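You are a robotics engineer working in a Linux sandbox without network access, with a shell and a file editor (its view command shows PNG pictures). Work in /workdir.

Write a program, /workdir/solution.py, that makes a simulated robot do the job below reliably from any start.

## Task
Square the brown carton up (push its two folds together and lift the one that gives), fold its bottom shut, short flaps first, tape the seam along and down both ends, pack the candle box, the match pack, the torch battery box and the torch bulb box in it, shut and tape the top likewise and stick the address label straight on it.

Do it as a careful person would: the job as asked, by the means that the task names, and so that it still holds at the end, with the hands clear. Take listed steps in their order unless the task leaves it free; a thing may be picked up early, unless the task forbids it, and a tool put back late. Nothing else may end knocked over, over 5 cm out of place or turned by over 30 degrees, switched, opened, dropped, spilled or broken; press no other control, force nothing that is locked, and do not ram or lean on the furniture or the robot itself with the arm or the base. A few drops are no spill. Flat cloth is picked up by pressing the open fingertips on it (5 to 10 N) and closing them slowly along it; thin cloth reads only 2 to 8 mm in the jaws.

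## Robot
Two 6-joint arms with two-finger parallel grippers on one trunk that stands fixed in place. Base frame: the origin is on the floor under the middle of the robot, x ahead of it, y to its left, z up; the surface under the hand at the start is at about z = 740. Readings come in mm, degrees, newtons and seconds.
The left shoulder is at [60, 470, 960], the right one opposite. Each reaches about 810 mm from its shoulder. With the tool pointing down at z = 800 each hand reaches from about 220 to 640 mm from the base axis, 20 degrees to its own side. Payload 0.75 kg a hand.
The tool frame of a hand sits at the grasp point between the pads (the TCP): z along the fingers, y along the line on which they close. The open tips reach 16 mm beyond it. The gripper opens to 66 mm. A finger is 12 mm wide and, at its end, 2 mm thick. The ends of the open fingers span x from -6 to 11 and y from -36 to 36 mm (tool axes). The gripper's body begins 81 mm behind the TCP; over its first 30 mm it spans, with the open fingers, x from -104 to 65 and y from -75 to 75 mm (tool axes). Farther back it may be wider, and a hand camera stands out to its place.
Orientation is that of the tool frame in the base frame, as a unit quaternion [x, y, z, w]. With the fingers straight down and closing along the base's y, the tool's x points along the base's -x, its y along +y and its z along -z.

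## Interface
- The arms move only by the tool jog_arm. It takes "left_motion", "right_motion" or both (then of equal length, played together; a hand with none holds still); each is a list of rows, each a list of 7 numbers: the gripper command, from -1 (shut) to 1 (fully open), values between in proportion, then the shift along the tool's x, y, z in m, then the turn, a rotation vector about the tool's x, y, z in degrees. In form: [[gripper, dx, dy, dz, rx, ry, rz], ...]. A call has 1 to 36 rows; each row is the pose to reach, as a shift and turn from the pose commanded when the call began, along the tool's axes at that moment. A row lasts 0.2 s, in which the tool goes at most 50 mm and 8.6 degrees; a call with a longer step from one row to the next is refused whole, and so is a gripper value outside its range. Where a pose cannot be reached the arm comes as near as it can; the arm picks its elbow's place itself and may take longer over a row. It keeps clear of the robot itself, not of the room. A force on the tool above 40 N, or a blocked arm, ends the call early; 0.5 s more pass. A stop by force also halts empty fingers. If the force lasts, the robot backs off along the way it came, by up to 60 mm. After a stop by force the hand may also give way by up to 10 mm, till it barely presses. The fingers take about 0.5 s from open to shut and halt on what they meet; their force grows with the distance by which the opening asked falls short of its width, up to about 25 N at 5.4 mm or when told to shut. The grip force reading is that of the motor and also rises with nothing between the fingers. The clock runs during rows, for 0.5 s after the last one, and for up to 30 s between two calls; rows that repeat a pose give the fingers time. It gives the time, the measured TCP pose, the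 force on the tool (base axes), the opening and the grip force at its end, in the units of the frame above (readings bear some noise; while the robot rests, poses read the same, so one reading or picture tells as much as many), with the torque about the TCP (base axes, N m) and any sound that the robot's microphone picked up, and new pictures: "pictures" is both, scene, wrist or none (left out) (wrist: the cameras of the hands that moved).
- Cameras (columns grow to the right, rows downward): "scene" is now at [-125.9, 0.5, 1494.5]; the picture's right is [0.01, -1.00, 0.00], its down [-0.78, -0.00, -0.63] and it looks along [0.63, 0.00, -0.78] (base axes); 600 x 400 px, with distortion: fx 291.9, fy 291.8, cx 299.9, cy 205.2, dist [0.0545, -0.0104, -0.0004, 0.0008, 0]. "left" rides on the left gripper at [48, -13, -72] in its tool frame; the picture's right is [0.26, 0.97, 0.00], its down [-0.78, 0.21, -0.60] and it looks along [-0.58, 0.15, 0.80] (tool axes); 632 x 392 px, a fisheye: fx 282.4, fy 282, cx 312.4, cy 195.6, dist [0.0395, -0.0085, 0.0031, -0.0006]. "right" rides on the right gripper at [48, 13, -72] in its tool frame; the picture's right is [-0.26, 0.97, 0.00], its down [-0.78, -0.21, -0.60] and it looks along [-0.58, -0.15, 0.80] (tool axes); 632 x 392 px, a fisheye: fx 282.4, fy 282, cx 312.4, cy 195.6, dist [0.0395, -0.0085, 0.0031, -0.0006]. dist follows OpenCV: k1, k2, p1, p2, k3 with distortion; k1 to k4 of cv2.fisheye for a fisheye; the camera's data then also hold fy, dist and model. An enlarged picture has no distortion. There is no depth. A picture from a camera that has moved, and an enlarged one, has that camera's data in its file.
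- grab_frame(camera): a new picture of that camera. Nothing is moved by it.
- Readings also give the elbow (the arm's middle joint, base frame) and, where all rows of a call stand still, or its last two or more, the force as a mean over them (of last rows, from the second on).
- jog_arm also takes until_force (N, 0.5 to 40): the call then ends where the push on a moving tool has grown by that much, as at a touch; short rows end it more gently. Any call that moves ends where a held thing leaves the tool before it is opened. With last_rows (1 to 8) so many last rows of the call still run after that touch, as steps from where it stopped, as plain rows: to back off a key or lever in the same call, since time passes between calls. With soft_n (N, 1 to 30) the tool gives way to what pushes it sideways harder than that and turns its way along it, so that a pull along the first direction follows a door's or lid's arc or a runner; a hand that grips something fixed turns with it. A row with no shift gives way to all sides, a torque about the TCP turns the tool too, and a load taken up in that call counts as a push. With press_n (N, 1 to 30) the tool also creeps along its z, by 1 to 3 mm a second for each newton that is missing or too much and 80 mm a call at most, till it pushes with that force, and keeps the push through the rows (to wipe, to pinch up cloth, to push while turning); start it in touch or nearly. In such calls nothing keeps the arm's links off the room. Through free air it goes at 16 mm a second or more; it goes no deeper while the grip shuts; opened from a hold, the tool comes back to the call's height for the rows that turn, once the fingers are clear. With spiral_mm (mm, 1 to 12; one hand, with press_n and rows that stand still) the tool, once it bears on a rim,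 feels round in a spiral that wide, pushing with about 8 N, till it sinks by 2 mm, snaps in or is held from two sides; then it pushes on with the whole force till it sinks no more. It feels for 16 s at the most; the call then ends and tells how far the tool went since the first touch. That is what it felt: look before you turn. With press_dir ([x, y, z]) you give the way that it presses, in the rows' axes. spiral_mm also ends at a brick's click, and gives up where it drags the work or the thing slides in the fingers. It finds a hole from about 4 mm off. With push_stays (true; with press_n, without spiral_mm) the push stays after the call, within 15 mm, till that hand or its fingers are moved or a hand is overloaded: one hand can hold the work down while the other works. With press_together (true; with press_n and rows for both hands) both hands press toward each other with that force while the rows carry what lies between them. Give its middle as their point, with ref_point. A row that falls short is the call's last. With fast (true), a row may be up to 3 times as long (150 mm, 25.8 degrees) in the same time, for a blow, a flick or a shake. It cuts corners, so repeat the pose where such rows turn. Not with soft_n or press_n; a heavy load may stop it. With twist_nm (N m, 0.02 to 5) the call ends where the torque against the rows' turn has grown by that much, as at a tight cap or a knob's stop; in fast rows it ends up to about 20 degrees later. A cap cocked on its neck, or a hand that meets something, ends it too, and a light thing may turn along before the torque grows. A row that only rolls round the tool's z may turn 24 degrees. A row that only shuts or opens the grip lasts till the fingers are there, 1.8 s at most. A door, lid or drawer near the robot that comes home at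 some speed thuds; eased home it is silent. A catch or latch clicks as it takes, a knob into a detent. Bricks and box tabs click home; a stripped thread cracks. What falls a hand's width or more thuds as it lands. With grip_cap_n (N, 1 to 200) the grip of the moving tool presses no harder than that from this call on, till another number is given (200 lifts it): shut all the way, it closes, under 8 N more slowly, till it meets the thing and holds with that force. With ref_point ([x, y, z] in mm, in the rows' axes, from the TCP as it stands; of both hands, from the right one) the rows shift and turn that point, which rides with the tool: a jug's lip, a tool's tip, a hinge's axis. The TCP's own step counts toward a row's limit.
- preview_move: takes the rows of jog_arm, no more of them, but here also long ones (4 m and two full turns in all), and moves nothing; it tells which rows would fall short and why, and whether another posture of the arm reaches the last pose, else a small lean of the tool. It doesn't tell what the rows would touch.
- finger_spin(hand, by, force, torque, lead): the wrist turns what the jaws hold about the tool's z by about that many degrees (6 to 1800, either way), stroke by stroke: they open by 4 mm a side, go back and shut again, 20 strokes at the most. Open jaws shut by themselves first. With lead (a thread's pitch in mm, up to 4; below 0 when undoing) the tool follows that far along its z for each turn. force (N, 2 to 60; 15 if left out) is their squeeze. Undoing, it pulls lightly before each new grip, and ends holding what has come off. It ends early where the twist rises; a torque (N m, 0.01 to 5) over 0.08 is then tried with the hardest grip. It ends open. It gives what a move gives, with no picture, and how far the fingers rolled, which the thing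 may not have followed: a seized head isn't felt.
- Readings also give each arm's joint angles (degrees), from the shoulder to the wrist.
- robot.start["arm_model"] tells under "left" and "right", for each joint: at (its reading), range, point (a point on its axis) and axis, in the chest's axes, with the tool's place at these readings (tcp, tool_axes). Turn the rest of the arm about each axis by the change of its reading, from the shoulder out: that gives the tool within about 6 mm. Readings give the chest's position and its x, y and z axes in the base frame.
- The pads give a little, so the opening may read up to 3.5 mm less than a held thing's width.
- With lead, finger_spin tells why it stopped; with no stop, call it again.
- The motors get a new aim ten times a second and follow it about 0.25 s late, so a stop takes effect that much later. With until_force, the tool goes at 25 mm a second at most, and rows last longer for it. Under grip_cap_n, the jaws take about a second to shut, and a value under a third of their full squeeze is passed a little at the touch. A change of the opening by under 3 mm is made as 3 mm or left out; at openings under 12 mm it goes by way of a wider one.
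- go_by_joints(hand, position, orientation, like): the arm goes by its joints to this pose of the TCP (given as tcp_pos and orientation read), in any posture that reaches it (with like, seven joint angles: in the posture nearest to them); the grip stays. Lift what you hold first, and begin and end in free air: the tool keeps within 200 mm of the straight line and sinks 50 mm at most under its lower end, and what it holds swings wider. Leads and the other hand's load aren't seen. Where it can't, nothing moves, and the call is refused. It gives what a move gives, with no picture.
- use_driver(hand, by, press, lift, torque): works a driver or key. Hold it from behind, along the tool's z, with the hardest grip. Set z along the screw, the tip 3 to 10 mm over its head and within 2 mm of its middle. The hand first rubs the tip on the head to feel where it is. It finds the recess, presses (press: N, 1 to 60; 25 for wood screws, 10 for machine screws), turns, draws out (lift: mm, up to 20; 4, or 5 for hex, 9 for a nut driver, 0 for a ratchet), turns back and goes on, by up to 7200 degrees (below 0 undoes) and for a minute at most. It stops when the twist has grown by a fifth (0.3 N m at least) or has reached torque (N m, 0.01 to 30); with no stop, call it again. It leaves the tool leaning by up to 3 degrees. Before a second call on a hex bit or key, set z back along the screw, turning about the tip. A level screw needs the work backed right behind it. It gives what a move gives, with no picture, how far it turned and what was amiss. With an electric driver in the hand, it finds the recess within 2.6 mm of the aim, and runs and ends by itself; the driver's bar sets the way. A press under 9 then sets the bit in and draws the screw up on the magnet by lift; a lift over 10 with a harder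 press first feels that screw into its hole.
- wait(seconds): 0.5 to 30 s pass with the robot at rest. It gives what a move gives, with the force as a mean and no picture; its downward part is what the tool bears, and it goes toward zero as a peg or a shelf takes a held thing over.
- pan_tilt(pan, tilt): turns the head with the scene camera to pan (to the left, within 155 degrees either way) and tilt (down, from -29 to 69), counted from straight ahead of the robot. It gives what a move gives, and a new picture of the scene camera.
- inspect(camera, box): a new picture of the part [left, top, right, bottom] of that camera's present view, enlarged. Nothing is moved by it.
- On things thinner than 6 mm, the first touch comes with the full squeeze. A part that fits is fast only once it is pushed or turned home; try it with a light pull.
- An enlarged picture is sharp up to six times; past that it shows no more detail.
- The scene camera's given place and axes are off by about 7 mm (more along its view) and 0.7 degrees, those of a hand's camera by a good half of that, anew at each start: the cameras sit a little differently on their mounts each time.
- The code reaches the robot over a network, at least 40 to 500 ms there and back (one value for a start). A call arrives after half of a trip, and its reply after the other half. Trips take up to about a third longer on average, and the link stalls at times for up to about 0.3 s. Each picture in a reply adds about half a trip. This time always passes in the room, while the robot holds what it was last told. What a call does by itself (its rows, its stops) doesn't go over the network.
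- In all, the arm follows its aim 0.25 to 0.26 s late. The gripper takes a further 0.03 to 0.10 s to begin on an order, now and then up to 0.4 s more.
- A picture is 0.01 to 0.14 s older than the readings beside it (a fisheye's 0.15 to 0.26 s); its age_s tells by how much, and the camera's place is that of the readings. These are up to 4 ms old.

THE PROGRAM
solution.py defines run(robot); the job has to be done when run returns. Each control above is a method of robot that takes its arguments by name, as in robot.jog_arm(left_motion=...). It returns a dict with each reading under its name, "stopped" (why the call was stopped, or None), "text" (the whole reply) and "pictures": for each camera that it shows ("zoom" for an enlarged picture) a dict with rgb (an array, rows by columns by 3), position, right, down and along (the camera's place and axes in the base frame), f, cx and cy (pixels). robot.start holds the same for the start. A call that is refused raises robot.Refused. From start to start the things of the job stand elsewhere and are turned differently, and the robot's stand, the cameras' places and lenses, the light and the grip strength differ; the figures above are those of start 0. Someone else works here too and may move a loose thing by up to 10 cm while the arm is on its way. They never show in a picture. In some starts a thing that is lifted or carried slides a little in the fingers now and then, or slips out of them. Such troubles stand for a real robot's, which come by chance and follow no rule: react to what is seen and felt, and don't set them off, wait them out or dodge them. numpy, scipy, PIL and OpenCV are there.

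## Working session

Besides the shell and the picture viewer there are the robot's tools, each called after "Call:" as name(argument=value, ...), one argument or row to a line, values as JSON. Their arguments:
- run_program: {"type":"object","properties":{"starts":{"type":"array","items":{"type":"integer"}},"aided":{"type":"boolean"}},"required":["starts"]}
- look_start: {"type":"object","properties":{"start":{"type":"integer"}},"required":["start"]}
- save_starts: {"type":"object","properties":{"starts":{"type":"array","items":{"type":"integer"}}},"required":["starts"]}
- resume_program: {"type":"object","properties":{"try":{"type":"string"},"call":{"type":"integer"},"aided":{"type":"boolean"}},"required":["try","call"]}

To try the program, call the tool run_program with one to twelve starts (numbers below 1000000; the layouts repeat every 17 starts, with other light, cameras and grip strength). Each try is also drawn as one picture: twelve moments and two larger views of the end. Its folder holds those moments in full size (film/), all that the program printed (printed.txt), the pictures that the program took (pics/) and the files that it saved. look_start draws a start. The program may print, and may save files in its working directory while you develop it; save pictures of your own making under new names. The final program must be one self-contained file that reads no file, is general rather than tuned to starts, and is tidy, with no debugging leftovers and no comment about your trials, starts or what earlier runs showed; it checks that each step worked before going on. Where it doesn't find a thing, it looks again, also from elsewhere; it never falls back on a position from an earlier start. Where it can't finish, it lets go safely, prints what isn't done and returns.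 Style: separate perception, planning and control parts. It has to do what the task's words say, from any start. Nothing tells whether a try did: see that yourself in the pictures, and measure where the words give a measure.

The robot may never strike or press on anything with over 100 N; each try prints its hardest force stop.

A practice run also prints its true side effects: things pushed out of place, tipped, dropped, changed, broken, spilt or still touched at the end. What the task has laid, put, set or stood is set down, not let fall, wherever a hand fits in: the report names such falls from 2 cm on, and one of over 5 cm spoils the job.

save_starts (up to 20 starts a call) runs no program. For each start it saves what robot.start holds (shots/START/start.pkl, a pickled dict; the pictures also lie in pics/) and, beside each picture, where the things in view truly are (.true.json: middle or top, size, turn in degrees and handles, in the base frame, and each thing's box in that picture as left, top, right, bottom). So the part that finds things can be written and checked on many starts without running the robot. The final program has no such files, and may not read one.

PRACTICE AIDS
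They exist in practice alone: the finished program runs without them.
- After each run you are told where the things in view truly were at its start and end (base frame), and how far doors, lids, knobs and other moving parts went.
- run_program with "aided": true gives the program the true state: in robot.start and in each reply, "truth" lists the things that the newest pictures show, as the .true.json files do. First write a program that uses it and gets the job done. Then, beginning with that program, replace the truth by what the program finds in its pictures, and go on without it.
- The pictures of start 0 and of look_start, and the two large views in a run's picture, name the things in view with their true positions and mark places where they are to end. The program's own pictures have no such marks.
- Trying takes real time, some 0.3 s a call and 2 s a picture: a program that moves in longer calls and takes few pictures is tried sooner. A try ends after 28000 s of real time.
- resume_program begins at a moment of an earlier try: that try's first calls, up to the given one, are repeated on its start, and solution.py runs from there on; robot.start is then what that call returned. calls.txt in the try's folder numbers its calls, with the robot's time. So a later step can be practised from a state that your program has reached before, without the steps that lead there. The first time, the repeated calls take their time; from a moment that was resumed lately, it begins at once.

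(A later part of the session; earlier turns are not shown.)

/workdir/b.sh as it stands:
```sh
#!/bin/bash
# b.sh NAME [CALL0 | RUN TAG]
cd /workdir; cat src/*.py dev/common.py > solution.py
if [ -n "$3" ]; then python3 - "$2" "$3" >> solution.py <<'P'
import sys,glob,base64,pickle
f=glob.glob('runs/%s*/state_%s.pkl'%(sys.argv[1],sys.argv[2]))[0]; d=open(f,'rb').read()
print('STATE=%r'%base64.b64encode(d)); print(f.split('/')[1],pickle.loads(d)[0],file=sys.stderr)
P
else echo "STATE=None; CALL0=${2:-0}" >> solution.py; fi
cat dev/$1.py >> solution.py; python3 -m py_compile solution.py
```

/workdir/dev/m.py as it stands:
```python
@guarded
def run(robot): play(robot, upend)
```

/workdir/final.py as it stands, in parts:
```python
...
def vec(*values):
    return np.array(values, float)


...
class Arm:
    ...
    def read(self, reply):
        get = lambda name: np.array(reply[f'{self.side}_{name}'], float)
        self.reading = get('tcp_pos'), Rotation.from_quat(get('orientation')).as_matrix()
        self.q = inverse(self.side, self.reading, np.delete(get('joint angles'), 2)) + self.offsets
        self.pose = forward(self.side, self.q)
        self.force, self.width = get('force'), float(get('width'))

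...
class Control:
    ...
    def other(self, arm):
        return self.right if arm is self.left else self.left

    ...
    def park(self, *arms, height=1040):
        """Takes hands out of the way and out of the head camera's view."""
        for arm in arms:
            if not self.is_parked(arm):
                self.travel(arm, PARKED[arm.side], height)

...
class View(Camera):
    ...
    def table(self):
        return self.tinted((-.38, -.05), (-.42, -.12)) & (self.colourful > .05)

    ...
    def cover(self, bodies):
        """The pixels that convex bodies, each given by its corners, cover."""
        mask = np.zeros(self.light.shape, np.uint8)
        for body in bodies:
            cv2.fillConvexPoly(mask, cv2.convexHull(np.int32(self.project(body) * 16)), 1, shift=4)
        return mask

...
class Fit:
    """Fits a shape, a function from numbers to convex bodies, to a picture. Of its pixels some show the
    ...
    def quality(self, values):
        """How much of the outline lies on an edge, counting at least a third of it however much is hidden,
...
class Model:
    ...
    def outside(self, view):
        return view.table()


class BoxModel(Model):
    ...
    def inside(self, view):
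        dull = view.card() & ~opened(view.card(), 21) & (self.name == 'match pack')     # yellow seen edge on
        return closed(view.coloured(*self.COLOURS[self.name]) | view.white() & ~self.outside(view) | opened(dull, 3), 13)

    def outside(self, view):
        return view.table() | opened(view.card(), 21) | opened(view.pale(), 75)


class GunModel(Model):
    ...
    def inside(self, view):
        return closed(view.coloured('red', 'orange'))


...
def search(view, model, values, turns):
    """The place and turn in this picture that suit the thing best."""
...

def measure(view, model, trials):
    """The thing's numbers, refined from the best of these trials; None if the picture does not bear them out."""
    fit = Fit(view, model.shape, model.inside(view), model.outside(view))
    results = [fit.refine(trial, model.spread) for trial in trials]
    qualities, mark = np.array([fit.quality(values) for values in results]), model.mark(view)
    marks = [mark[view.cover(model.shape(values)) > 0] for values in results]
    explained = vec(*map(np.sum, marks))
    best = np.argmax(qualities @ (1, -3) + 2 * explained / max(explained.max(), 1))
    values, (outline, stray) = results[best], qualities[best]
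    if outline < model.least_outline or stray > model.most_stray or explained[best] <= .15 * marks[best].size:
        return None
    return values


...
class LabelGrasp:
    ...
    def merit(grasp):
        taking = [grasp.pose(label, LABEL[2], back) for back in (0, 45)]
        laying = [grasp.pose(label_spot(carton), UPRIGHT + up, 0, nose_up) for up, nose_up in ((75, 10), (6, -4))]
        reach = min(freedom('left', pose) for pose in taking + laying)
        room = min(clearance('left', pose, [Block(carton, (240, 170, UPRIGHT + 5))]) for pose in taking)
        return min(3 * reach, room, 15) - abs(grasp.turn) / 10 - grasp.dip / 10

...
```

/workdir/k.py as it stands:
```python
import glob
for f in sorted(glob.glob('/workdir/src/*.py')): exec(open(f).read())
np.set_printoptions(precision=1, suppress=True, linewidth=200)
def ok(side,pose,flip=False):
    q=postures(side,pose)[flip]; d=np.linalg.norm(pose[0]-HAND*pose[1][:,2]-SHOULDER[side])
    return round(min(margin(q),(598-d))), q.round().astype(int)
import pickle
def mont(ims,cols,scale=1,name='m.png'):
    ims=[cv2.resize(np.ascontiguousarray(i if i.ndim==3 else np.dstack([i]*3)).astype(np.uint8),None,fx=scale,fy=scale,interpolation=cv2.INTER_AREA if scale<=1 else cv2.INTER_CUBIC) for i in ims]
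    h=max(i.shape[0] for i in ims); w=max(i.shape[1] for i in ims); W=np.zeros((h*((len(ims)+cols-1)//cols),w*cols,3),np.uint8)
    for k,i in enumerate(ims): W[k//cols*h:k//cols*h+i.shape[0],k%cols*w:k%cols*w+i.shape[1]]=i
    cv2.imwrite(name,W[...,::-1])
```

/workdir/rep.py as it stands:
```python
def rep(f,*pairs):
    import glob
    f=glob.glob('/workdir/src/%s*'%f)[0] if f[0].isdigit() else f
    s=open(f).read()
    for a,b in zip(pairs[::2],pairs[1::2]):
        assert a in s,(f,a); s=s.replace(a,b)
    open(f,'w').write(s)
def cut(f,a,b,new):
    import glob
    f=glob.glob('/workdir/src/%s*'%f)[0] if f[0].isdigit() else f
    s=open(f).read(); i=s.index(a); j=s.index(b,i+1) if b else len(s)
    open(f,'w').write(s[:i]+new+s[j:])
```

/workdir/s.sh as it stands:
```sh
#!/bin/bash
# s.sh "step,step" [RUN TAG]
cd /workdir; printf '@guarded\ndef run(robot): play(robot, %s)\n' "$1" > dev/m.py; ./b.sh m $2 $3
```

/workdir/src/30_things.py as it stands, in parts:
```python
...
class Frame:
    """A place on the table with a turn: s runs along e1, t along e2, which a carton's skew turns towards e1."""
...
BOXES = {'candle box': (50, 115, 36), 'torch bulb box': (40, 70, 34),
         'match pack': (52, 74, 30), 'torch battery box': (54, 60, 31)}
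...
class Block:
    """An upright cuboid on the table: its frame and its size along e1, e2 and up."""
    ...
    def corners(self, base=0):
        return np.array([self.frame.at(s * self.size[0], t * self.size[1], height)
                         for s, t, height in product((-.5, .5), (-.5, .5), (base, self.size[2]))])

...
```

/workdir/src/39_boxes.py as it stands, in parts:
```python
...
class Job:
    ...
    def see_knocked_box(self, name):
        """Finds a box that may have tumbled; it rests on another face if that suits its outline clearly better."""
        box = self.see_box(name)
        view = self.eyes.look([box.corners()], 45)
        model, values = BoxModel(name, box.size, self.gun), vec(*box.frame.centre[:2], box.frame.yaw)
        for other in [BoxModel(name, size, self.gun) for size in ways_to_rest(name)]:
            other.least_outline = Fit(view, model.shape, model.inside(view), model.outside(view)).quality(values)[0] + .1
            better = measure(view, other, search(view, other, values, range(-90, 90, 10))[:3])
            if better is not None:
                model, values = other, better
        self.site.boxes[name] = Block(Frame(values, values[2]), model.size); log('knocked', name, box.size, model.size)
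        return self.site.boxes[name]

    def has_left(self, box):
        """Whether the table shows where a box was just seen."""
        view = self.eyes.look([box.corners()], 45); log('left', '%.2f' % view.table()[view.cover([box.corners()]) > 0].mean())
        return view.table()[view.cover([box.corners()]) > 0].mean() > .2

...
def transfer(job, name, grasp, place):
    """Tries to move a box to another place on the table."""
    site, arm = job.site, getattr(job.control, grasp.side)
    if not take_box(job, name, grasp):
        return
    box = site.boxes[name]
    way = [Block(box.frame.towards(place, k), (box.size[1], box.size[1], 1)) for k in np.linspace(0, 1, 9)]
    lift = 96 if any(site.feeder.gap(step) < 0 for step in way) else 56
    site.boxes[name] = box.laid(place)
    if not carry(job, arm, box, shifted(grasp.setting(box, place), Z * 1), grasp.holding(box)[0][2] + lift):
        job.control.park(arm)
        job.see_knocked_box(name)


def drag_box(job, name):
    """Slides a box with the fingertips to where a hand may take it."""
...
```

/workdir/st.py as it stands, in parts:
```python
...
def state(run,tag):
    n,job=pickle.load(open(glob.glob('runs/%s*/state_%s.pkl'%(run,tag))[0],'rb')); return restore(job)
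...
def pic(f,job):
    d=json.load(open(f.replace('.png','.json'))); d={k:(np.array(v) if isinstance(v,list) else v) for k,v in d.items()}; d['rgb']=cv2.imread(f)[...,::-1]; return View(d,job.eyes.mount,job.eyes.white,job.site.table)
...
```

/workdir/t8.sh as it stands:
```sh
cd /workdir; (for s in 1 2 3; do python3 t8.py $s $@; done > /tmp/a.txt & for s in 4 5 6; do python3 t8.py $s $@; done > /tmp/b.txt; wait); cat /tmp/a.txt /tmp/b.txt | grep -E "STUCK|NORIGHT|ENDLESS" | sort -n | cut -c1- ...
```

```bash
cd /workdir && for s in 88 90 94; do echo == $s; sed -n '/== surveyed/,$p' runs/134_start$s/log.txt | grep -E "UPENDED|TOPPLED|FAIL|OOPS|NO UP|took|set|!#|SOUND" | cut -c1-190; grep -h "^left" runs/134_start$s/log.txt | tr '\n' ' '; echo; done
```

```text
== 88
#65 took torch battery box l p(332,157,764) e(2,-2,2) F(-3,6,3) w53.8
UPENDED torch battery box true z 770.0 seen [54. 31. 60.] (-6,2,-30) calls 2
#81 took torch battery box l p(433,228,788) e(0,0,-1) F(4,0,5) w53.8
#86 set l p(308,263,770) e(1,-1,0) F(-6,7,3) w53.8
TOPPLED torch battery box true z 755.0 seen [54. 60. 31.] (-7,2,-15)
#99 took match pack l p(433,122,762) e(2,-1,2) F(-8,5,4) w50.5
#103 set l p(428,279,763) e(1,-1,2) F(-12,4,5) w50.5
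#112 took match pack l p(418,281,761) e(0,2,0) F(-1,0,5) w50.5
UPENDED match pack true z 777.0 seen [52. 30. 74.] (-6,3,-37) calls 34
#161 took match pack l p(441,218,802) e(0,-1,-1) F(-1,1,3) w50.5
#165 set l p(436,278,771) e(1,0,0) F(-3,4,5) w50.5
TOPPLED match pack true z 762.0 seen [52. 74. 30.] (-7,2,-22)
#177 took torch bulb box l p(311,-9,765) e(-1,0,0) F(1,-4,5) w38.8
UPENDED torch bulb box true z 757.0 seen [40. 34. 70.] (50,184,-17) calls 34
#232 took torch bulb box l p(378,182,796) e(-2,0,-2) F(-1,1,3) w39.1
#236 set l p(337,192,772) e(-1,-1,-1) F(-3,6,5) w39.1
TOPPLED torch bulb box true z 757.0 seen [40. 70. 34.] (35,208,-17)
#250 took candle box r p(487,-66,767) e(-1,-1,-1) F(-3,-2,4) w49.8
#257 set r p(269,82,767) e(-1,-2,-2) F(-2,-5,2) w49.8
#267 took candle box l p(269,84,766) e(0,0,-2) F(3,-10,7) w49.8
  !#273 None ["left hand out of reach, approached as far as the arm can: row 3 (row 3: the arm would meet the robot's body; short by 13.0 mm and 0.0 degree"]
OOPS #273 a move was cut short: out of reach < go:385 < lift_off:414 < upend_one:2819 < upend:2826
  !#275 None ["left hand out of reach, approached as far as the arm can: row 1 (row 1: the arm would meet the robot's body; short by 27.0 mm and 2.0 degree"]
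  settle left (2,12,-2,-8,2,4)
  !#281 stopped in row 3 (left hand): the force on the tool passed its limit at 40 N (the readings are from after the  []
OOPS #282 an arm did not get to its place < reach:379 < take_box:1487 < upend_one:2818 < upend:2826
  settle left (-3,10,2,13,-3,-13)
#294 took torch battery box l p(304,281,761) e(5,-2,-1) F(-4,2,2) w53.8
  !#296 stopped in row 31 (left hand): the force on the tool passed its limit at 106 N (the readings are from after th []
OOPS #297 a move was cut short: stopped in row 31 (left hand): force at 106 N (the readings are from after the stop); th < travel:398 < upend_one:2819 < upend:2826 < attempt:2621
FAIL Failed('a move was cut short: stopped in row 31 (left hand): the force on the tool passed its limit at 106 N (the readings are from after the stop); the commanded pose is now the measur
left 0.01 left 0.02 left 0.02 left 0.02 left 0.01 left 0.16 left 0.23 left 0.24 left 0.00 left 0.01 left 0.01 
== 90
#64 took torch battery box l p(390,92,759) e(0,0,-3) F(-10,12,2) w56.3
UPENDED torch battery box true z 770.0 seen [54. 60. 31.] (13,8,-30) calls 2
#80 took match pack l p(292,158,761) e(1,-1,0) F(-5,9,3) w50.4
UPENDED match pack true z 777.0 seen [52. 30. 74.] (3,1,-37) calls 34
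#131 took match pack l p(369,130,803) e(0,0,0) F(0,1,4) w50.4
  !#134 stopped in row 5 (left hand): the force on the tool passed its limit at 48 N (the readings are from after the  []
  !#136 stopped in row 7 (left hand): the force on the tool passed its limit at 43 N (the readings are from after the  []
#137 set l p(347,341,815) e(0,0,0) F(2,-1,2) w50.6
#142 set l p(370,131,803) e(1,0,1) F(0,0,3) w50.6
TOPPLED match pack true z 777.0 seen [52. 30. 74.] (3,2,-37)
#190 took match pack l p(358,138,802) e(-1,0,0) F(0,0,5) w50.4
  !#193 stopped in row 5 (left hand): the force on the tool passed its limit at 49 N (the readings are from after the  []
  !#195 stopped in row 6 (left hand): the force on the tool passed its limit at 42 N (the readings are from after the  []
#196 set l p(348,342,815) e(0,0,0) F(4,0,3) w50.6
#201 set l p(361,140,803) e(2,1,0) F(0,-1,4) w50.6
TOPPLED match pack true z 777.0 seen [52. 30. 74.] (3,2,-37)
#248 took match pack l p(349,150,801) e(1,2,-1) F(0,-2,2) w50.4
  !#253 stopped in row 5 (left hand): the force on the tool passed its limit at 48 N (the readings are from after the  []
  !#255 stopped in row 6 (left hand): the force on the tool passed its limit at 43 N (the readings are from after the  []
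#256 set l p(348,341,815) e(0,0,0) F(3,0,3) w50.6
#261 set l p(349,150,803) e(1,2,0) F(0,0,2) w50.6
TOPPLED match pack true z 777.0 seen [52. 30. 74.] (3,2,-37)
  settle left (-2,-1,10,5,-6,-4)
NO UPEND torch bulb box
#327 took candle box l p(347,-9,766) e(-1,0,-1) F(-6,7,4) w49.7
UPENDED candle box true z 758.0 seen [ 50. 115.  36.] (3,2,-18) calls 2
left 0.01 left 0.01 left 0.00 left 0.00 left 0.01 left 0.04 left 0.01 
== 94
#66 took torch battery box l p(443,159,764) e(0,-1,1) F(-6,2,4) w53.8
UPENDED torch battery box true z 770.0 seen [54. 31. 60.] (-2,4,-30) calls 17
#97 took torch battery box l p(437,218,787) e(0,-1,-2) F(-3,4,4) w53.8
#102 set l p(308,262,771) e(1,-2,1) F(-5,6,3) w53.8
TOPPLED torch battery box true z 761.0 seen [54. 60. 31.] (-2,2,-21)
#114 took match pack l p(332,117,759) e(1,0,-2) F(-2,2,3) w50.2
UPENDED match pack true z 755.0 seen [52. 30. 74.] (22,71,-15) calls 12
#140 took match pack l p(360,198,802) e(0,0,-1) F(-3,1,4) w50.2
#148 set l p(444,293,772) e(3,0,1) F(-8,1,5) w50.2
TOPPLED match pack true z 755.0 seen [52. 74. 30.] (90,160,-15)
#166 took torch bulb box r p(498,-115,766) e(-1,-1,-1) F(1,1,3) w39.0
#170 set r p(287,108,766) e(1,-1,-1) F(-1,-1,3) w38.7
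  settle left (-3,-5,7,2,-5,0)
#189 took candle box l p(360,-81,768) e(2,1,2) F(-5,18,5) w49.9
UPENDED candle box true z 758.0 seen [ 50.  36. 115.] (38,280,-18) calls 34
#240 took candle box l p(393,197,843) e(0,-1,0) F(0,1,3) w49.7
#246 set l p(534,295,774) e(1,0,-1) F(-7,1,4) w49.7
TOPPLED candle box true z 758.0 seen [ 50. 115.  36.] (197,345,-18)
left 0.03 left 0.01 left 0.02 left 0.01 left 0.28 left 0.28 left 0.00 left 0.01 
```

View /workdir/runs/134_start88/film.png

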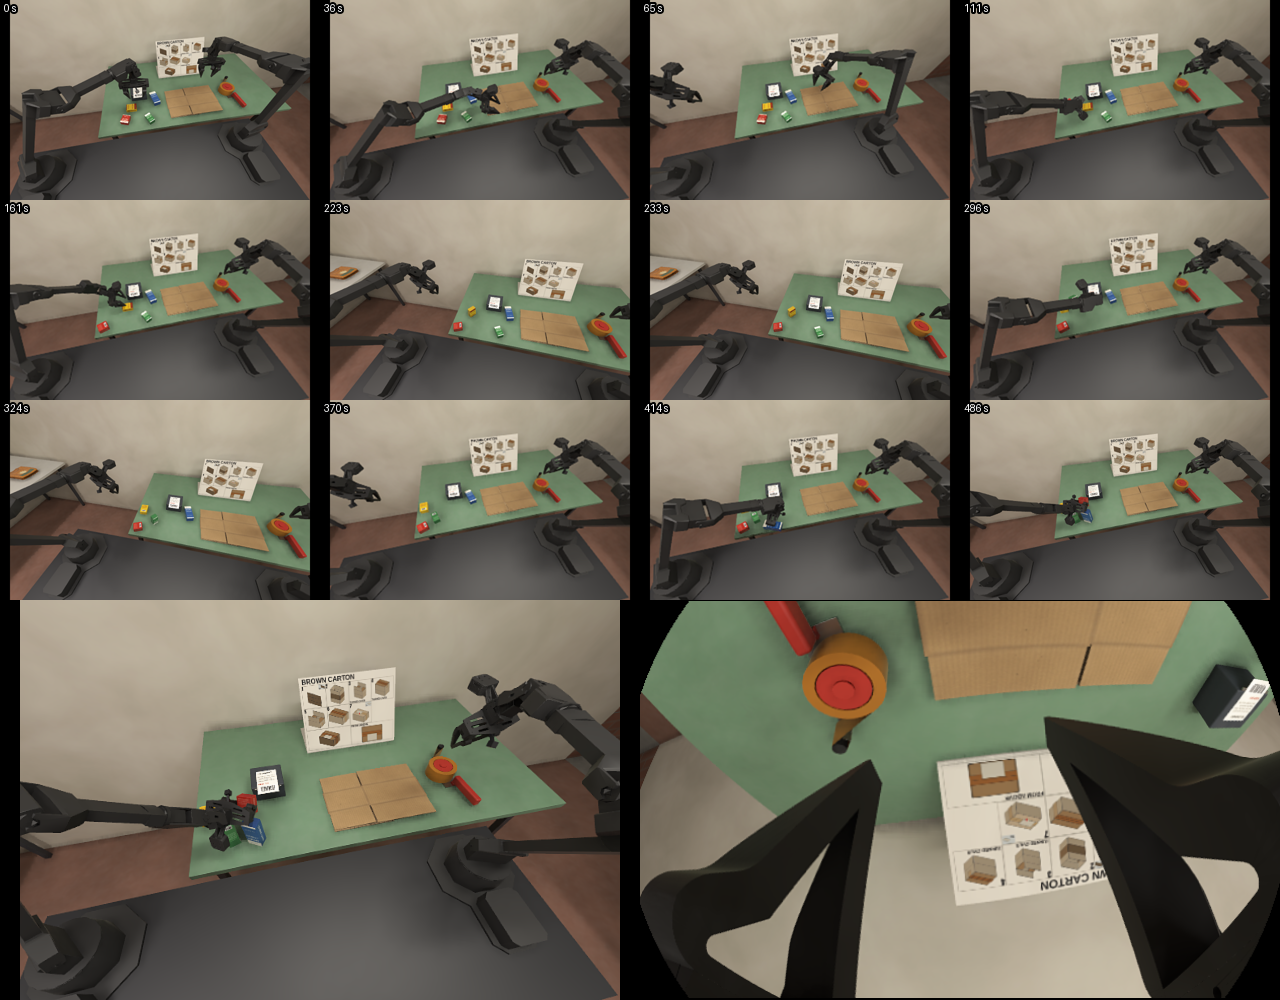

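```bash
cd /workdir && grep -E "see torch battery" runs/134_start90/log.txt | cut -c1-120 | tail -8; grep -B2 -E "TOPPLED (match)" runs/134_start88/log.txt | cut -c1-120; grep -B2 -E "TOPPLED torch batt" runs/134_start94/log.txt | cut -c1-120; grep -B2 -E "TOPPLED (match|candle)" runs/134_start94/log.txt | cut -c1-120; cat g.sh pv.py | cut -c1-200
```

```text
   #57 see torch battery box (391,99,-2) q0.92 0.01 | (387,97,755) 178.0 t0
   #59 see torch battery box (391,99,-2) q0.86 0.00 | (387,97,755) 178.0 t0
   #72 see torch battery box (394,242,-64) q0.86 0.05 | (381,234,770) 114.0 t90
   #73 see torch battery box (395,242,23) q0.84 0.06 | (381,234,770) 114.0 t90
   #73 see torch battery box (387,235,26) q0.57 0.08 | (381,234,770) 114.0 t90
   #73 see torch battery box (384,236,-67) q0.98 0.01 | (381,234,770) 114.0 t90
#165 set l p(436,278,771) e(1,0,0) F(-3,4,5) w50.5
   #169 see match pack (462,279,94) q1.00 0.00 | (469,277,762) -85.0 t176
TOPPLED match pack true z 762.0 seen [52. 74. 30.] (-7,2,-22)
#102 set l p(308,262,771) e(1,-2,1) F(-5,6,3) w53.8
   #106 see torch battery box (301,278,202) q0.80 0.00 | (303,276,761) -158.0 t175
TOPPLED torch battery box true z 761.0 seen [54. 60. 31.] (-2,2,-21)
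#148 set l p(444,293,772) e(3,0,1) F(-8,1,5) w50.2
   #152 see match pack (423,279,303) q0.97 0.00 | (333,119,755) 178.0 t0
TOPPLED match pack true z 755.0 seen [52. 74. 30.] (90,160,-15)
--
#246 set l p(534,295,774) e(1,0,-1) F(-7,1,4) w49.7
   #250 see candle box (562,260,38) q0.98 0.00 | (365,-85,758) -88.0 t0
TOPPLED candle box true z 758.0 seen [ 50. 115.  36.] (197,345,-18)
#!/bin/bash
# g.sh RUN_START FROM TO [W]: part of a log between two marks
cd /workdir; awk "/== $2 /{f=1} f{print} /== $3 /{if(f)exit}" runs/$1/log.txt | sed -E 's/(gun \([^)]*\) y[-0-9]* t0|[bflr]bf=9[01]|[br]w=[0-9]+|[a-z]+=0\b);? ?//g; s/np.float64//g; s/[]['"'"']//g; s/
exec(open('k.py').read())
import os,sys
ims=[]
for a in sys.argv[3:]:
    r,rng=a.split(':'); fs=sorted(glob.glob('runs/%s/pics/*zoom.png'%r.replace('_','_start')),key=lambda f:int(os.path.basename(f).split('_')[0]))
    for part in rng.split(','):
        lo,hi=(part.split('..')*2)[:2]
        for k in range(int(lo),int(hi)+1):
            im=cv2.resize(cv2.imread(fs[k]),(600,400))[...,::-1].copy(); im=np.uint8(np.clip(im*(180/np.percentile(im,97)),0,255))
            cv2.putText(im,'%s:%d #%s'%(r[4:],k%len(fs),os.path.basename(fs[k]).split('_')[0]),(5,36),0,1.2,(255,255,255),3); ims.append(im)
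mont(ims,int(sys.argv[1]),float(sys.argv[2]))
```

```bash
cd /workdir && cat > /tmp/e.py <<'E'
from rep import *
rep('34',"""def measure(view, model, trials):""","""def merit(view, model, values):
    return vec(1, -3) @ Fit(view, model.shape, model.inside(view), model.outside(view)).quality(values)


def measure(view, model, trials):""")
rep('39',"""            other.least_outline = Fit(view, model.shape, model.inside(view), model.outside(view)).quality(values)[0] + .1
            better = measure(view, other, search(view, other, values, range(-90, 90, 10))[:3])
            if better is not None:
                model, values = other, better
""","""            found = measure(view, other, search(view, other, values, range(-90, 90, 10))[:3])
            if found is not None and merit(view, other, found) > merit(view, model, values) + .12:
                model, values = other, found
""","if that suits its outline clearly better","if that suits the picture clearly better",
"""        job.control.park(arm)
        job.see_knocked_box(name)
""","""        job.control.park(arm)
        for any_box in site.boxes:      # another one may have come to lie at the place
            with suppress(Failed):
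                job.see_knocked_box(any_box)
""")
E
PYTHONPATH=. python3 /tmp/e.py; ./s.sh clear_work_place
```

```text
(no output)
```

Call:
run_program(
  starts=[92],
  aided=true,
)

```text
start 92: the program ran to its end; ended at 205 s after 105 calls; force stops 0; side effects: none; picture: runs/135_start92/film.png
truly, at the start (base frame, mm): brown carton middle [330.0, -265.0, 742.0], turned -90.0 degrees; candle box middle [289.0, 45.0, 758.0], turned -2.0 degrees; brown carton inside top [285.0, -265.0, 823.0], turned -90.0 degrees; match pack middle [525.0, -58.0, 755.0], turned 92.0 degrees; torch battery box middle [397.0, 58.0, 755.0], turned -83.0 degrees; torch bulb box middle [463.0, 220.0, 757.0], turned -5.0 degrees; address label middle [541.0, 89.0, 815.0], turned -95.0 degrees; brown carton back top flap middle [420.0, -426.0, 751.0], turned to 0.0 degrees (shut 90.0, open 0.0); brown carton back wall middle [328.0, -425.0, 751.0], turned to 178.0 degrees (shut 90.0, open 0.0); brown carton front top flap middle [421.0, -266.0, 742.0], turned to 0.0 degrees (shut 90.0, open 0.0); label feeder middle [566.0, 87.0, 777.0], turned -95.0 degrees; brown carton left top flap middle [417.0, -231.0, 748.0], turned to 0.0 degrees (shut 90.0, open 0.0); brown carton left wall middle [330.0, -230.0, 748.0], turned to 2.0 degrees (shut 90.0, open 0.0); brown carton back bottom flap middle [237.0, -425.0, 751.0], turned to 0.0 degrees (shut 90.0, open 0.0); brown carton front bottom flap middle [238.0, -265.0, 742.0], turned to 0.0 degrees (shut 90.0, open 0.0); brown carton left bottom flap middle [243.0, -230.0, 748.0], turned to 0.0 degrees (shut 90.0, open 0.0)
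truly, at the end (base frame, mm): brown carton middle [330.0, -265.0, 742.0], turned -90.0 degrees; candle box middle [299.0, 341.0, 758.0], turned 92.0 degrees; brown carton inside top [285.0, -265.0, 823.0], turned -90.0 degrees; match pack middle [437.0, 322.0, 755.0], turned -81.0 degrees; torch battery box middle [397.0, 58.0, 755.0], turned -83.0 degrees; torch bulb box middle [463.0, 220.0, 757.0], turned -5.0 degrees; address label middle [541.0, 89.0, 815.0], turned -95.0 degrees; brown carton back wall middle [328.0, -425.0, 751.0], turned to 178.0 degrees (shut 90.0, open 0.0); brown carton back top flap middle [420.0, -426.0, 751.0], turned to 0.0 degrees (shut 90.0, open 0.0); red tape gun middle [442.0, -627.0, 769.0], turned -6.0 degrees; brown carton back bottom flap middle [237.0, -425.0, 751.0], turned to 0.0 degrees (shut 90.0, open 0.0); brown carton front top flap middle [421.0, -266.0, 742.0], turned to 0.0 degrees (shut 90.0, open 0.0); brown carton front bottom flap middle [238.0, -265.0, 742.0], turned to 0.0 degrees (shut 90.0, open 0.0); brown carton left wall middle [330.0, -230.0, 748.0], turned to 2.0 degrees (shut 90.0, open 0.0); brown carton left top flap middle [417.0, -231.0, 748.0], turned to 0.0 degrees (shut 90.0, open 0.0); brown carton left bottom flap middle [243.0, -230.0, 748.0], turned to 0.0 degrees (shut 90.0, open 0.0)
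truly, parts that move: brown carton back top flap turns from 90 (shut) to 0 (open) degrees: 0 at the start, 0 to 0 on the way, 0 at the end; brown carton back wall turns from 90 (shut) to 0 (open) degrees: 178 at the start, 178 to 178 on the way, 178 at the end; brown carton front top flap turns from 90 (shut) to 0 (open) degrees: 0 at the start, 0 to 0 on the way, 0 at the end; brown carton left top flap turns from 90 (shut) to 0 (open) degrees: 0 at the start, 0 to 0 on the way, 0 at the end; brown carton left wall turns from 90 (shut) to 0 (open) degrees: 2 at the start, 2 to 2 on the way, 2 at the end; brown carton back bottom flap turns from 90 (shut) to 0 (open) degrees: 0 at the start, 0 to 0 on the way, 0 at the end; brown carton front bottom flap turns from 90 (shut) to 0 (open) degrees: 0 at the start, 0 to 0 on the way, 0 at the end; brown carton left bottom flap turns from 90 (shut) to 0 (open) degrees: 0 at the start, 0 to 0 on the way, 0 at the end
```

```bash
cd /workdir && sed -n '/== surveyed/,$p' runs/135_start92/log.txt | cut -c1-120
```

```text
== surveyed @57
work [ 355. -190.  740.] [ 188.2 -984.6] [961.9 379.3]
   #59 see candle box (290,44,-2) q1.00 0.00 | (289,45,758) -2.0 t0
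left 0.01
#65 took candle box l p(289,44,765) e(-1,0,-3) F(1,-2,2) w49.7
#70 set l p(301,340,769) e(1,0,0) F(2,0,3) w49.7
   #75 see match pack (525,-60,-88) q0.97 0.00 | (525,-58,755) 92.0 t0
left 0.00
#83 took match pack r p(522,-59,759) e(0,1,-3) F(-6,-6,5) w50.5
#87 set r p(266,69,759) e(-1,-4,-4) F(-3,-9,4) w50.5
   #92 see match pack (268,73,-22) q1.00 0.00 | (267,74,755) 159.0 t0
left 0.00
#97 took match pack l p(267,73,761) e(-1,0,-2) F(-1,0,6) w50.5
#102 set l p(439,321,764) e(-1,1,0) F(0,1,3) w50.5
== clear_work_place @105
ALL DONE
```

```bash
cd /workdir && ls runs/13[012]*/ runs/13[012]*/pics | head -50; for r in runs/13[012]*; do echo $r; cut -c1-250 $r/printed.txt | head -5; tail -3 $r/calls.txt | cut -c1-120; done; cat st.py | cut -c1-200
```

```text
runs/130_start92/:
calls.txt
film
film.png
pics
printed.txt
solution.py

runs/130_start92/pics:
118_zoom.json
118_zoom.png

runs/131_start92/:
calls.txt
film
film.png
pics
printed.txt
solution.py

runs/131_start92/pics:
116_zoom.json
116_zoom.png

runs/132_start92/:
calls.txt
film
film.png
pics
printed.txt
solution.py

runs/132_start92/pics:
115_zoom.json
115_zoom.png
runs/130_start92
time: 181.9 left_tcp_pos: [261.2, 74.6, 761.5] left_orientation: [-0.56, 0.822, 0.071, 0.08] left_force: [2.1, -3.1, 2.1] left_mean force: [0.81, -2.38, 2.36] left_wrist_torque: [0.26, 0.17, 0.04] lef None 0.0 [2.1, -3.1, 2.1] 20.8
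[('match pack', [237.0, 110.0, 779.0], 158.0, 83)]
93 176.7 s jog_arm
94 181.9 s jog_arm
95 182.1 s inspect
runs/131_start92
time: 176.7 left_tcp_pos: [261.8, 73.1, 764.2] left_orientation: [-0.561, 0.821, 0.069, 0.08] left_force: [1.3, -1.4, 3.7] left_wrist_torque: [0.23, 0.16, 0.1] left_width: 65.6 left_finger_force: 0.1  None 65.6 [1.3, -1.4, 3.7] 0.1
[('match pack', [236.0, 109.0, 779.0], 158.0, 82)]
92 175.0 s jog_arm
93 176.7 s jog_arm
94 176.8 s inspect
runs/132_start92
time: 175.0 left_tcp_pos: [264.1, 75.1, 798.5] left_orientation: [-0.56, 0.822, 0.074, 0.076] left_force: [1.6, -1.0, 3.8] left_wrist_torque: [0.21, 0.17, 0.08] left_width: 65.6 left_finger_force: 0.1 None 65.6 [1.6, -1.0, 3.8] 0.1
[('match pack', [244.0, 125.0, 755.0], 159.0, 0)]
91 173.7 s jog_arm
92 175.0 s jog_arm
93 175.1 s inspect
import sys
exec(open('k.py').read()); STATE=None; RB=None
exec(open('dev/common.py').read().replace("open('log.txt', 'w')","open('/dev/null','w')"))
def state(run,tag):
    n,job=pickle.load(open(glob.glob('runs/%s*/state_%s.pkl'%(run,tag))[0],'rb')); return restore(job)
import json
def pic(f,job):
    d=json.load(open(f.replace('.png','.json'))); d={k:(np.array(v) if isinstance(v,list) else v) for k,v in d.items()}; d['rgb']=cv2.imread(f)[...,::-1]; return View(d,job.eyes.mount,job.eyes.white,j
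def picof(run,n,job):
    d=glob.glob('runs/%s*'%run)[0]; ref=cv2.resize(cv2.imread('%s/s%04d.jpg'%(d,n),0),(60,40)).astype(float).ravel()
    f=max(glob.glob(d+'/pics/*zoom.png'),key=lambda f:np.corrcoef(ref,cv2.resize(cv2.imread(f,0),(60,40)).ravel())[0,1]); return pic(f,job)
```

```bash
cd /workdir && cat > t36.py <<'E'
exec(open('st.py').read())
job=state('135_start92','surveyed'); v=pic('runs/132_start92/pics/115_zoom.png',job); b=Block(Frame((268,73),-22),BOXES['match pack'])
m=v.cover([b.corners()])>0; print(v.table()[m].mean())
im=np.uint8(np.clip(v.rgb*118,0,255)); im[m&v.table()]=(255,0,255); cv2.imwrite('m.png',im[...,::-1])
E
python3 t36.py
```

```text
0.4351282435878206
```

View /workdir/m.png

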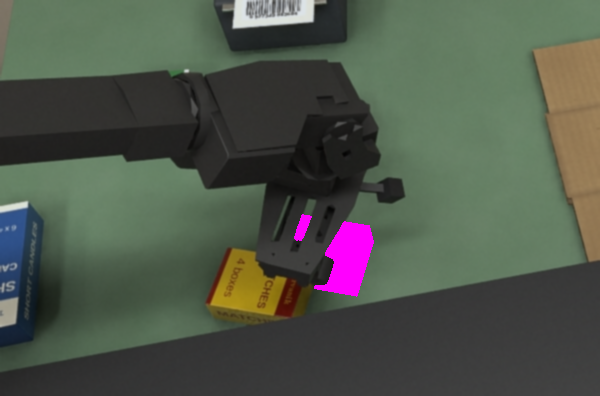

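```bash
cd /workdir && sed -i 's/> 0\].mean() > .2$/> 0].mean() > .12/' src/39_boxes.py && python3 strip.py && cp solution.py keep/v136.py && rm -rf keep/src136 && cp -r src keep/src136 && wc -l solution.py && awk 'length>130' solution.py | wc -l && grep -nE "\b(log|arms|peek|seen|shot|oops|mark)\(|RB\.|truth|open\(|pickle" solution.py | cut -c1-150; diff keep/v129.py solution.py | grep '^>' | cut -c1-135; python3 -m pyflakes solution.py 2>&1 | head -3; (./t8.sh | tail -3)
```

```text
2650 lines; longest 130
2649 solution.py
0
589:TABLE_TINT = vec(-.22, -.24)        # log(red / green), log(blue / green) of the table in white light
631:        self.red, self.blue = (np.log(self.rgb[..., channel] / self.rgb[..., 1]) for channel in (0, 2))
850:    def mark(self, view):
869:    def mark(self, view):
897:    def mark(self, view):
1004:    fit, trials = Fit(view, model.shape, model.mark(view), model.outside(view)), []
1022:    qualities, mark = np.array([fit.quality(values) for values in results]), model.mark(view)
> FLAT, ON_SIDE, ON_END = [0, 1, 2], [2, 1, 0], [0, 2, 1]     # the order that a box's sizes take as it lies or stands
> 
> 
> def ways_to_rest(name):
>     return vec(*BOXES[name])[[FLAT, ON_SIDE, ON_END]]
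>         self.frame, self.size, self.on_end = frame, vec(*size), size[2] > size[1]
> 
>     def laid(self, place):
>         return Block(place, self.size[ON_END if self.on_end else FLAT])
> def merit(view, model, values):
>     return vec(1, -3) @ Fit(view, model.shape, model.inside(view), model.outside(view)).quality(values)
> 
> 
>     def setting(self, box, place):
>         """The hand as it sets a box down; one that stood on its end is laid flat."""
>         pose = self.holding(Block(place, box.size))
>         if box.on_end:
>             pose = turned(pose, place.at(0, 0, box.size[2] / 2), rot(place.e1, -85 * self.end))
>             pose = shifted(pose, Z * (3 - (box.size[2] - box.size[1]) / 2))
>         return pose
> 
>         if box.on_end and not (self.roll and self.lean > 30):       # else the hand could not lay it flat
>             return False
>                     if grasp.is_free(grasp.setting(box, place), blocks, room):
>                 place = box.laid(Frame((x, y), azimuth(vec(x, y, 0) - SHOULDER['left']) + 90 + turn))
>         return next((grasp for grasp in options
>                      if grasp.fits(box) and grasp.is_free(grasp.taking(box), self.blocks(name), 0)), None)
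>         """Finds a box, also if it has tipped over."""
>         for size in sorted(ways_to_rest(name), key=lambda size: not known or any(size != known.size)):
>     def see_knocked_box(self, name):
>         """Finds a box that may have tumbled; it rests on another face if that suits the picture clearly better."""
>         box = self.see_box(name)
>         view = self.eyes.look([box.corners()], 45)
>         model, values = BoxModel(name, box.size, self.gun), vec(*box.frame.centre[:2], box.frame.yaw)
>         for other in [BoxModel(name, size, self.gun) for size in ways_to_rest(name)]:
>             found = measure(view, other, search(view, other, values, range(-90, 90, 10))[:3])
>             if found is not None and merit(view, other, found) > merit(view, model, values) + .12:
>                 model, values = other, found
>         self.site.boxes[name] = Block(Frame(values, values[2]), model.size)
>         return self.site.boxes[name]
> 
>     def has_left(self, box):
>         """Whether the table shows where a box was just seen."""
>         view = self.eyes.look([box.corners()], 45)
>         return view.table()[view.cover([box.corners()]) > 0].mean() > .12
> 
>     for _ in range(2):
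>         control.travel(arm, shifted(grasp.taking(before), Z * 70), job.travel_height, 1)
>         box = job.see_box(name)
>         if not (box.frame.is_near(before.frame, 10, 8) and grasp.fits(box)):
>             return False
>         control.travel(arm, shifted(grasp.taking(box), Z * 70), job.travel_height, 1)
>         control.reach({arm: [shifted(grasp.taking(box), Z * 35)]}, within=1.5, speed=15)
>         if not job.has_left(box):
>             break
>         if holds(arm, Block(box.frame, box.size[ON_SIDE])):
>             job.site.boxes[name] = Block(box.frame, box.size[ON_SIDE])
>     job.see_knocked_box(name)
>     box = site.boxes[name]
>     lift = 96 if any(site.feeder.gap(step) < 0 for step in way) else 56
>     site.boxes[name] = box.laid(place)
>     if not carry(job, arm, box, shifted(grasp.setting(box, place), Z * 1), grasp.holding(box)[0][2] + lift):
>         for any_box in site.boxes:      # another one may have come to lie at the place
>             with suppress(Failed):
>                 job.see_knocked_box(any_box)
>         return arrived or Block(carton, (2 * HALF_LONG, 2 * HALF_WIDE, UPRIGHT)).gap(job.see_knocked_box(name)) < -15
python3.13: No module named pyflakes
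```

Call:
run_program(
  starts=[97,98,99,100,101,102,103,104,105,106,107,108],
)

```text
start 97: the program ran to its end; ended at 1686 s after 906 calls; force stops 0; side effects: none; picture: runs/136_start97/film.png
truly, at the start (base frame, mm): brown carton middle [402.0, -144.0, 742.0], turned -60.0 degrees; candle box middle [418.0, 69.0, 758.0], turned 112.0 degrees; brown carton inside top [363.0, -166.0, 823.0], turned -60.0 degrees; match pack middle [393.0, 349.0, 755.0], turned 137.0 degrees; torch battery box middle [331.0, 168.0, 755.0], turned 157.0 degrees; torch bulb box middle [561.0, 84.0, 757.0], turned -10.0 degrees; address label middle [504.0, 223.0, 815.0], turned -83.0 degrees; brown carton left bottom flap middle [309.0, -157.0, 748.0], turned to 0.0 degrees (shut 90.0, open 0.0); label feeder middle [530.0, 226.0, 777.0], turned -83.0 degrees; brown carton front bottom flap middle [323.0, -189.0, 742.0], turned to 0.0 degrees (shut 90.0, open 0.0); brown carton left wall middle [385.0, -114.0, 748.0], turned to 2.0 degrees (shut 90.0, open 0.0); brown carton left top flap middle [461.0, -70.0, 748.0], turned to 0.0 degrees (shut 90.0, open 0.0); brown carton back bottom flap middle [402.0, -328.0, 751.0], turned to 0.0 degrees (shut 90.0, open 0.0); brown carton front top flap middle [481.0, -99.0, 742.0], turned to 0.0 degrees (shut 90.0, open 0.0); brown carton back wall middle [482.0, -283.0, 751.0], turned to 178.0 degrees (shut 90.0, open 0.0); brown carton back top flap middle [561.0, -237.0, 751.0], turned to 0.0 degrees (shut 90.0, open 0.0)
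truly, at the end (base frame, mm): brown carton middle [410.0, -135.0, 792.0], turned -42.0 degrees; candle box middle [362.0, -223.0, 764.0], turned 138.0 degrees; brown carton inside top [355.0, -196.0, 748.0], turned -42.0 degrees; match pack middle [338.0, -228.0, 795.0], turned 135.0 degrees; torch battery box middle [381.0, -166.0, 797.0], turned 138.0 degrees; torch bulb box middle [358.0, -150.0, 763.0], turned -42.0 degrees; address label middle [375.0, -168.0, 845.0], turned -132.0 degrees; red tape gun middle [509.0, -536.0, 769.0], turned -4.0 degrees; brown carton right top flap middle [412.0, -248.0, 837.0], turned to 93.7 degrees (shut 90.0, open 0.0); brown carton back top flap middle [328.0, -227.0, 843.0], turned to 90.4 degrees (shut 90.0, open 0.0); brown carton back wall middle [301.0, -258.0, 792.0], turned to 90.5 degrees (shut 90.0, open 0.0); label feeder middle [530.0, 226.0, 777.0], turned -83.0 degrees; brown carton right wall middle [442.0, -275.0, 792.0], turned to 89.5 degrees (shut 90.0, open 0.0); brown carton front top flap middle [382.0, -166.0, 843.0], turned to 90.4 degrees (shut 90.0, open 0.0); brown carton back bottom flap middle [328.0, -227.0, 742.0], turned to 90.0 degrees (shut 90.0, open 0.0); brown carton left top flap middle [299.0, -145.0, 837.0], turned to 92.8 degrees (shut 90.0, open 0.0)
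truly, parts that move: brown carton left bottom flap turns from 90 (shut) to 0 (open) degrees: 0 at the start, 0 to 152.7 on the way, 89.7 at the end; brown carton front bottom flap turns from 90 (shut) to 0 (open) degrees: 0 at the start, -3.2 to 90.6 on the way, 90 at the end; brown carton left wall turns from 90 (shut) to 0 (open) degrees: 2 at the start, 2 to 135 on the way, 89.5 at the end; brown carton left top flap turns from 90 (shut) to 0 (open) degrees: 0 at the start, 0 to 153.9 on the way, 92.8 at the end; brown carton back bottom flap turns from 90 (shut) to 0 (open) degrees: 0 at the start, -9.2 to 90.5 on the way, 90 at the end; brown carton front top flap turns from 90 (shut) to 0 (open) degrees: 0 at the start, -73.1 to 90.5 on the way, 90.4 at the end; brown carton back wall turns from 90 (shut) to 0 (open) degrees: 178 at the start, 45 to 178 on the way, 90.5 at the end; brown carton back top flap turns from 90 (shut) to 0 (open) degrees: 0 at the start, -79.1 to 90.5 on the way, 90.4 at the end
The carton is packed, taped and labelled.

start 98: the program ran to its end; ended at 1731 s after 963 calls; force stops 0; side effects: none; picture: runs/136_start98/film.png
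truly, at the start (base frame, mm): brown carton middle [390.0, -270.0, 742.0], turned -90.0 degrees; candle box middle [315.0, -85.0, 758.0], turned -88.0 degrees; brown carton inside top [345.0, -270.0, 823.0], turned -90.0 degrees; match pack middle [348.0, 0.0, 755.0], turned 2.0 degrees; torch battery box middle [366.0, 112.0, 755.0], turned -55.0 degrees; torch bulb box middle [538.0, -49.0, 757.0], turned 79.0 degrees; address label middle [485.0, 50.0, 815.0], turned -90.0 degrees; brown carton back wall middle [390.0, -430.0, 751.0], turned to 178.0 degrees (shut 90.0, open 0.0); brown carton back top flap middle [481.0, -430.0, 751.0], turned to 0.0 degrees (shut 90.0, open 0.0); label feeder middle [511.0, 50.0, 777.0], turned -90.0 degrees; brown carton back bottom flap middle [299.0, -430.0, 751.0], turned to 0.0 degrees (shut 90.0, open 0.0); brown carton front top flap middle [481.0, -270.0, 742.0], turned to 0.0 degrees (shut 90.0, open 0.0); brown carton left wall middle [390.0, -235.0, 748.0], turned to 2.0 degrees (shut 90.0, open 0.0); brown carton front bottom flap middle [299.0, -270.0, 742.0], turned to 0.0 degrees (shut 90.0, open 0.0); brown carton left top flap middle [477.0, -235.0, 748.0], turned to 0.0 degrees (shut 90.0, open 0.0); brown carton left bottom flap middle [303.0, -235.0, 748.0], turned to 0.0 degrees (shut 90.0, open 0.0)
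truly, at the end (base frame, mm): brown carton middle [408.0, -133.0, 792.0], turned -44.0 degrees; candle box middle [362.0, -219.0, 764.0], turned -43.0 degrees; brown carton inside top [351.0, -192.0, 748.0], turned -44.0 degrees; match pack middle [335.0, -221.0, 795.0], turned -43.0 degrees; torch battery box middle [379.0, -166.0, 797.0], turned -42.0 degrees; torch bulb box middle [360.0, -145.0, 763.0], turned 138.0 degrees; address label middle [376.0, -167.0, 845.0], turned -133.0 degrees; red tape gun middle [418.0, -667.0, 769.0], turned 3.0 degrees; brown carton right top flap middle [408.0, -249.0, 835.0], turned to 95.4 degrees (shut 90.0, open 0.0); brown carton back top flap middle [327.0, -227.0, 843.0], turned to 90.3 degrees (shut 90.0, open 0.0); brown carton right wall middle [438.0, -276.0, 792.0], turned to 87.6 degrees (shut 90.0, open 0.0); brown carton back wall middle [299.0, -256.0, 792.0], turned to 92.4 degrees (shut 90.0, open 0.0); brown carton front top flap middle [380.0, -163.0, 843.0], turned to 90.3 degrees (shut 90.0, open 0.0); brown carton back bottom flap middle [327.0, -227.0, 742.0], turned to 90.0 degrees (shut 90.0, open 0.0); brown carton left top flap middle [300.0, -141.0, 839.0], turned to 90.0 degrees (shut 90.0, open 0.0)
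truly, parts that move: brown carton back wall turns from 90 (shut) to 0 (open) degrees: 178 at the start, 45 to 178 on the way, 92.4 at the end; brown carton back top flap turns from 90 (shut) to 0 (open) degrees: 0 at the start, -80 to 90.4 on the way, 90.3 at the end; brown carton back bottom flap turns from 90 (shut) to 0 (open) degrees: 0 at the start, -10.3 to 90.4 on the way, 90 at the end; brown carton front top flap turns from 90 (shut) to 0 (open) degrees: 0 at the start, -77.9 to 90.4 on the way, 90.3 at the end; brown carton left wall turns from 90 (shut) to 0 (open) degrees: 2 at the start, 2 to 135 on the way, 87.6 at the end; brown carton front bottom flap turns from 90 (shut) to 0 (open) degrees: 0 at the start, -3.2 to 90.4 on the way, 90 at the end; brown carton left top flap turns from 90 (shut) to 0 (open) degrees: 0 at the start, 0 to 151.8 on the way, 90 at the end; brown carton left bottom flap turns from 90 (shut) to 0 (open) degrees: 0 at the start, 0 to 156.6 on the way, 89.7 at the end
The carton is packed, taped and labelled.

start 99: the program ran to its end; ended at 1721 s after 941 calls; force stops 0; side effects: none; picture: runs/136_start99/film.png
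truly, at the start (base frame, mm): candle box middle [500.0, -91.0, 758.0], turned 80.0 degrees; brown carton inside top [445.0, -270.0, 823.0], turned -90.0 degrees; match pack middle [443.0, 4.0, 755.0], turned -116.0 degrees; torch battery box middle [432.0, 182.0, 755.0], turned -18.0 degrees; torch bulb box middle [651.0, -103.0, 757.0], turned 76.0 degrees; address label middle [585.0, 50.0, 815.0], turned -90.0 degrees; brown carton back bottom flap middle [399.0, -430.0, 751.0], turned to 0.0 degrees (shut 90.0, open 0.0); brown carton back wall middle [490.0, -430.0, 751.0], turned to 178.0 degrees (shut 90.0, open 0.0); brown carton front bottom flap middle [399.0, -270.0, 742.0], turned to 0.0 degrees (shut 90.0, open 0.0); brown carton left bottom flap middle [403.0, -235.0, 748.0], turned to 0.0 degrees (shut 90.0, open 0.0); brown carton back top flap middle [581.0, -430.0, 751.0], turned to 0.0 degrees (shut 90.0, open 0.0); brown carton left wall middle [490.0, -235.0, 748.0], turned to 2.0 degrees (shut 90.0, open 0.0); brown carton front top flap middle [581.0, -270.0, 742.0], turned to 0.0 degrees (shut 90.0, open 0.0); brown carton left top flap middle [577.0, -235.0, 748.0], turned to 0.0 degrees (shut 90.0, open 0.0); red tape gun middle [504.0, -663.0, 769.0], turned 5.0 degrees; label feeder middle [611.0, 50.0, 777.0], turned -90.0 degrees
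truly, at the end (base frame, mm): brown carton middle [440.0, -131.0, 792.0], turned -44.0 degrees; brown carton inside top [383.0, -190.0, 748.0], turned -44.0 degrees; match pack middle [366.0, -223.0, 796.0], turned -50.0 degrees; torch battery box middle [414.0, -163.0, 797.0], turned -44.0 degrees; torch bulb box middle [393.0, -148.0, 763.0], turned 137.0 degrees; address label middle [402.0, -165.0, 845.0], turned -135.0 degrees; brown carton right top flap middle [439.0, -246.0, 836.0], turned to 94.6 degrees (shut 90.0, open 0.0); brown carton back top flap middle [358.0, -223.0, 843.0], turned to 90.2 degrees (shut 90.0, open 0.0); brown carton back wall middle [330.0, -252.0, 792.0], turned to 92.1 degrees (shut 90.0, open 0.0); red tape gun middle [510.0, -668.0, 769.0], turned 3.0 degrees; brown carton right wall middle [469.0, -274.0, 792.0], turned to 87.9 degrees (shut 90.0, open 0.0); brown carton front top flap middle [412.0, -161.0, 843.0], turned to 90.4 degrees (shut 90.0, open 0.0); brown carton back bottom flap middle [358.0, -223.0, 742.0], turned to 90.0 degrees (shut 90.0, open 0.0); brown carton left top flap middle [332.0, -138.0, 837.0], turned to 92.9 degrees (shut 90.0, open 0.0)
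truly, parts that move: brown carton back bottom flap turns from 90 (shut) to 0 (open) degrees: 0 at the start, -8.1 to 90.4 on the way, 90 at the end; brown carton back wall turns from 90 (shut) to 0 (open) degrees: 178 at the start, 45 to 178 on the way, 92.1 at the end; brown carton front bottom flap turns from 90 (shut) to 0 (open) degrees: 0 at the start, -3 to 90.4 on the way, 90 at the end; brown carton left bottom flap turns from 90 (shut) to 0 (open) degrees: 0 at the start, 0 to 161.9 on the way, 89.7 at the end; brown carton back top flap turns from 90 (shut) to 0 (open) degrees: 0 at the start, -80.1 to 90.4 on the way, 90.2 at the end; brown carton left wall turns from 90 (shut) to 0 (open) degrees: 2 at the start, 2 to 135 on the way, 87.9 at the end; brown carton front top flap turns from 90 (shut) to 0 (open) degrees: 0 at the start, -78.1 to 90.4 on the way, 90.4 at the end; brown carton left top flap turns from 90 (shut) to 0 (open) degrees: 0 at the start, 0 to 155.8 on the way, 92.9 at the end
The carton is packed, taped and labelled.

start 100: the program ran to its end; ended at 1713 s after 877 calls; force stops 0; side effects: none; picture: runs/136_start100/film.png
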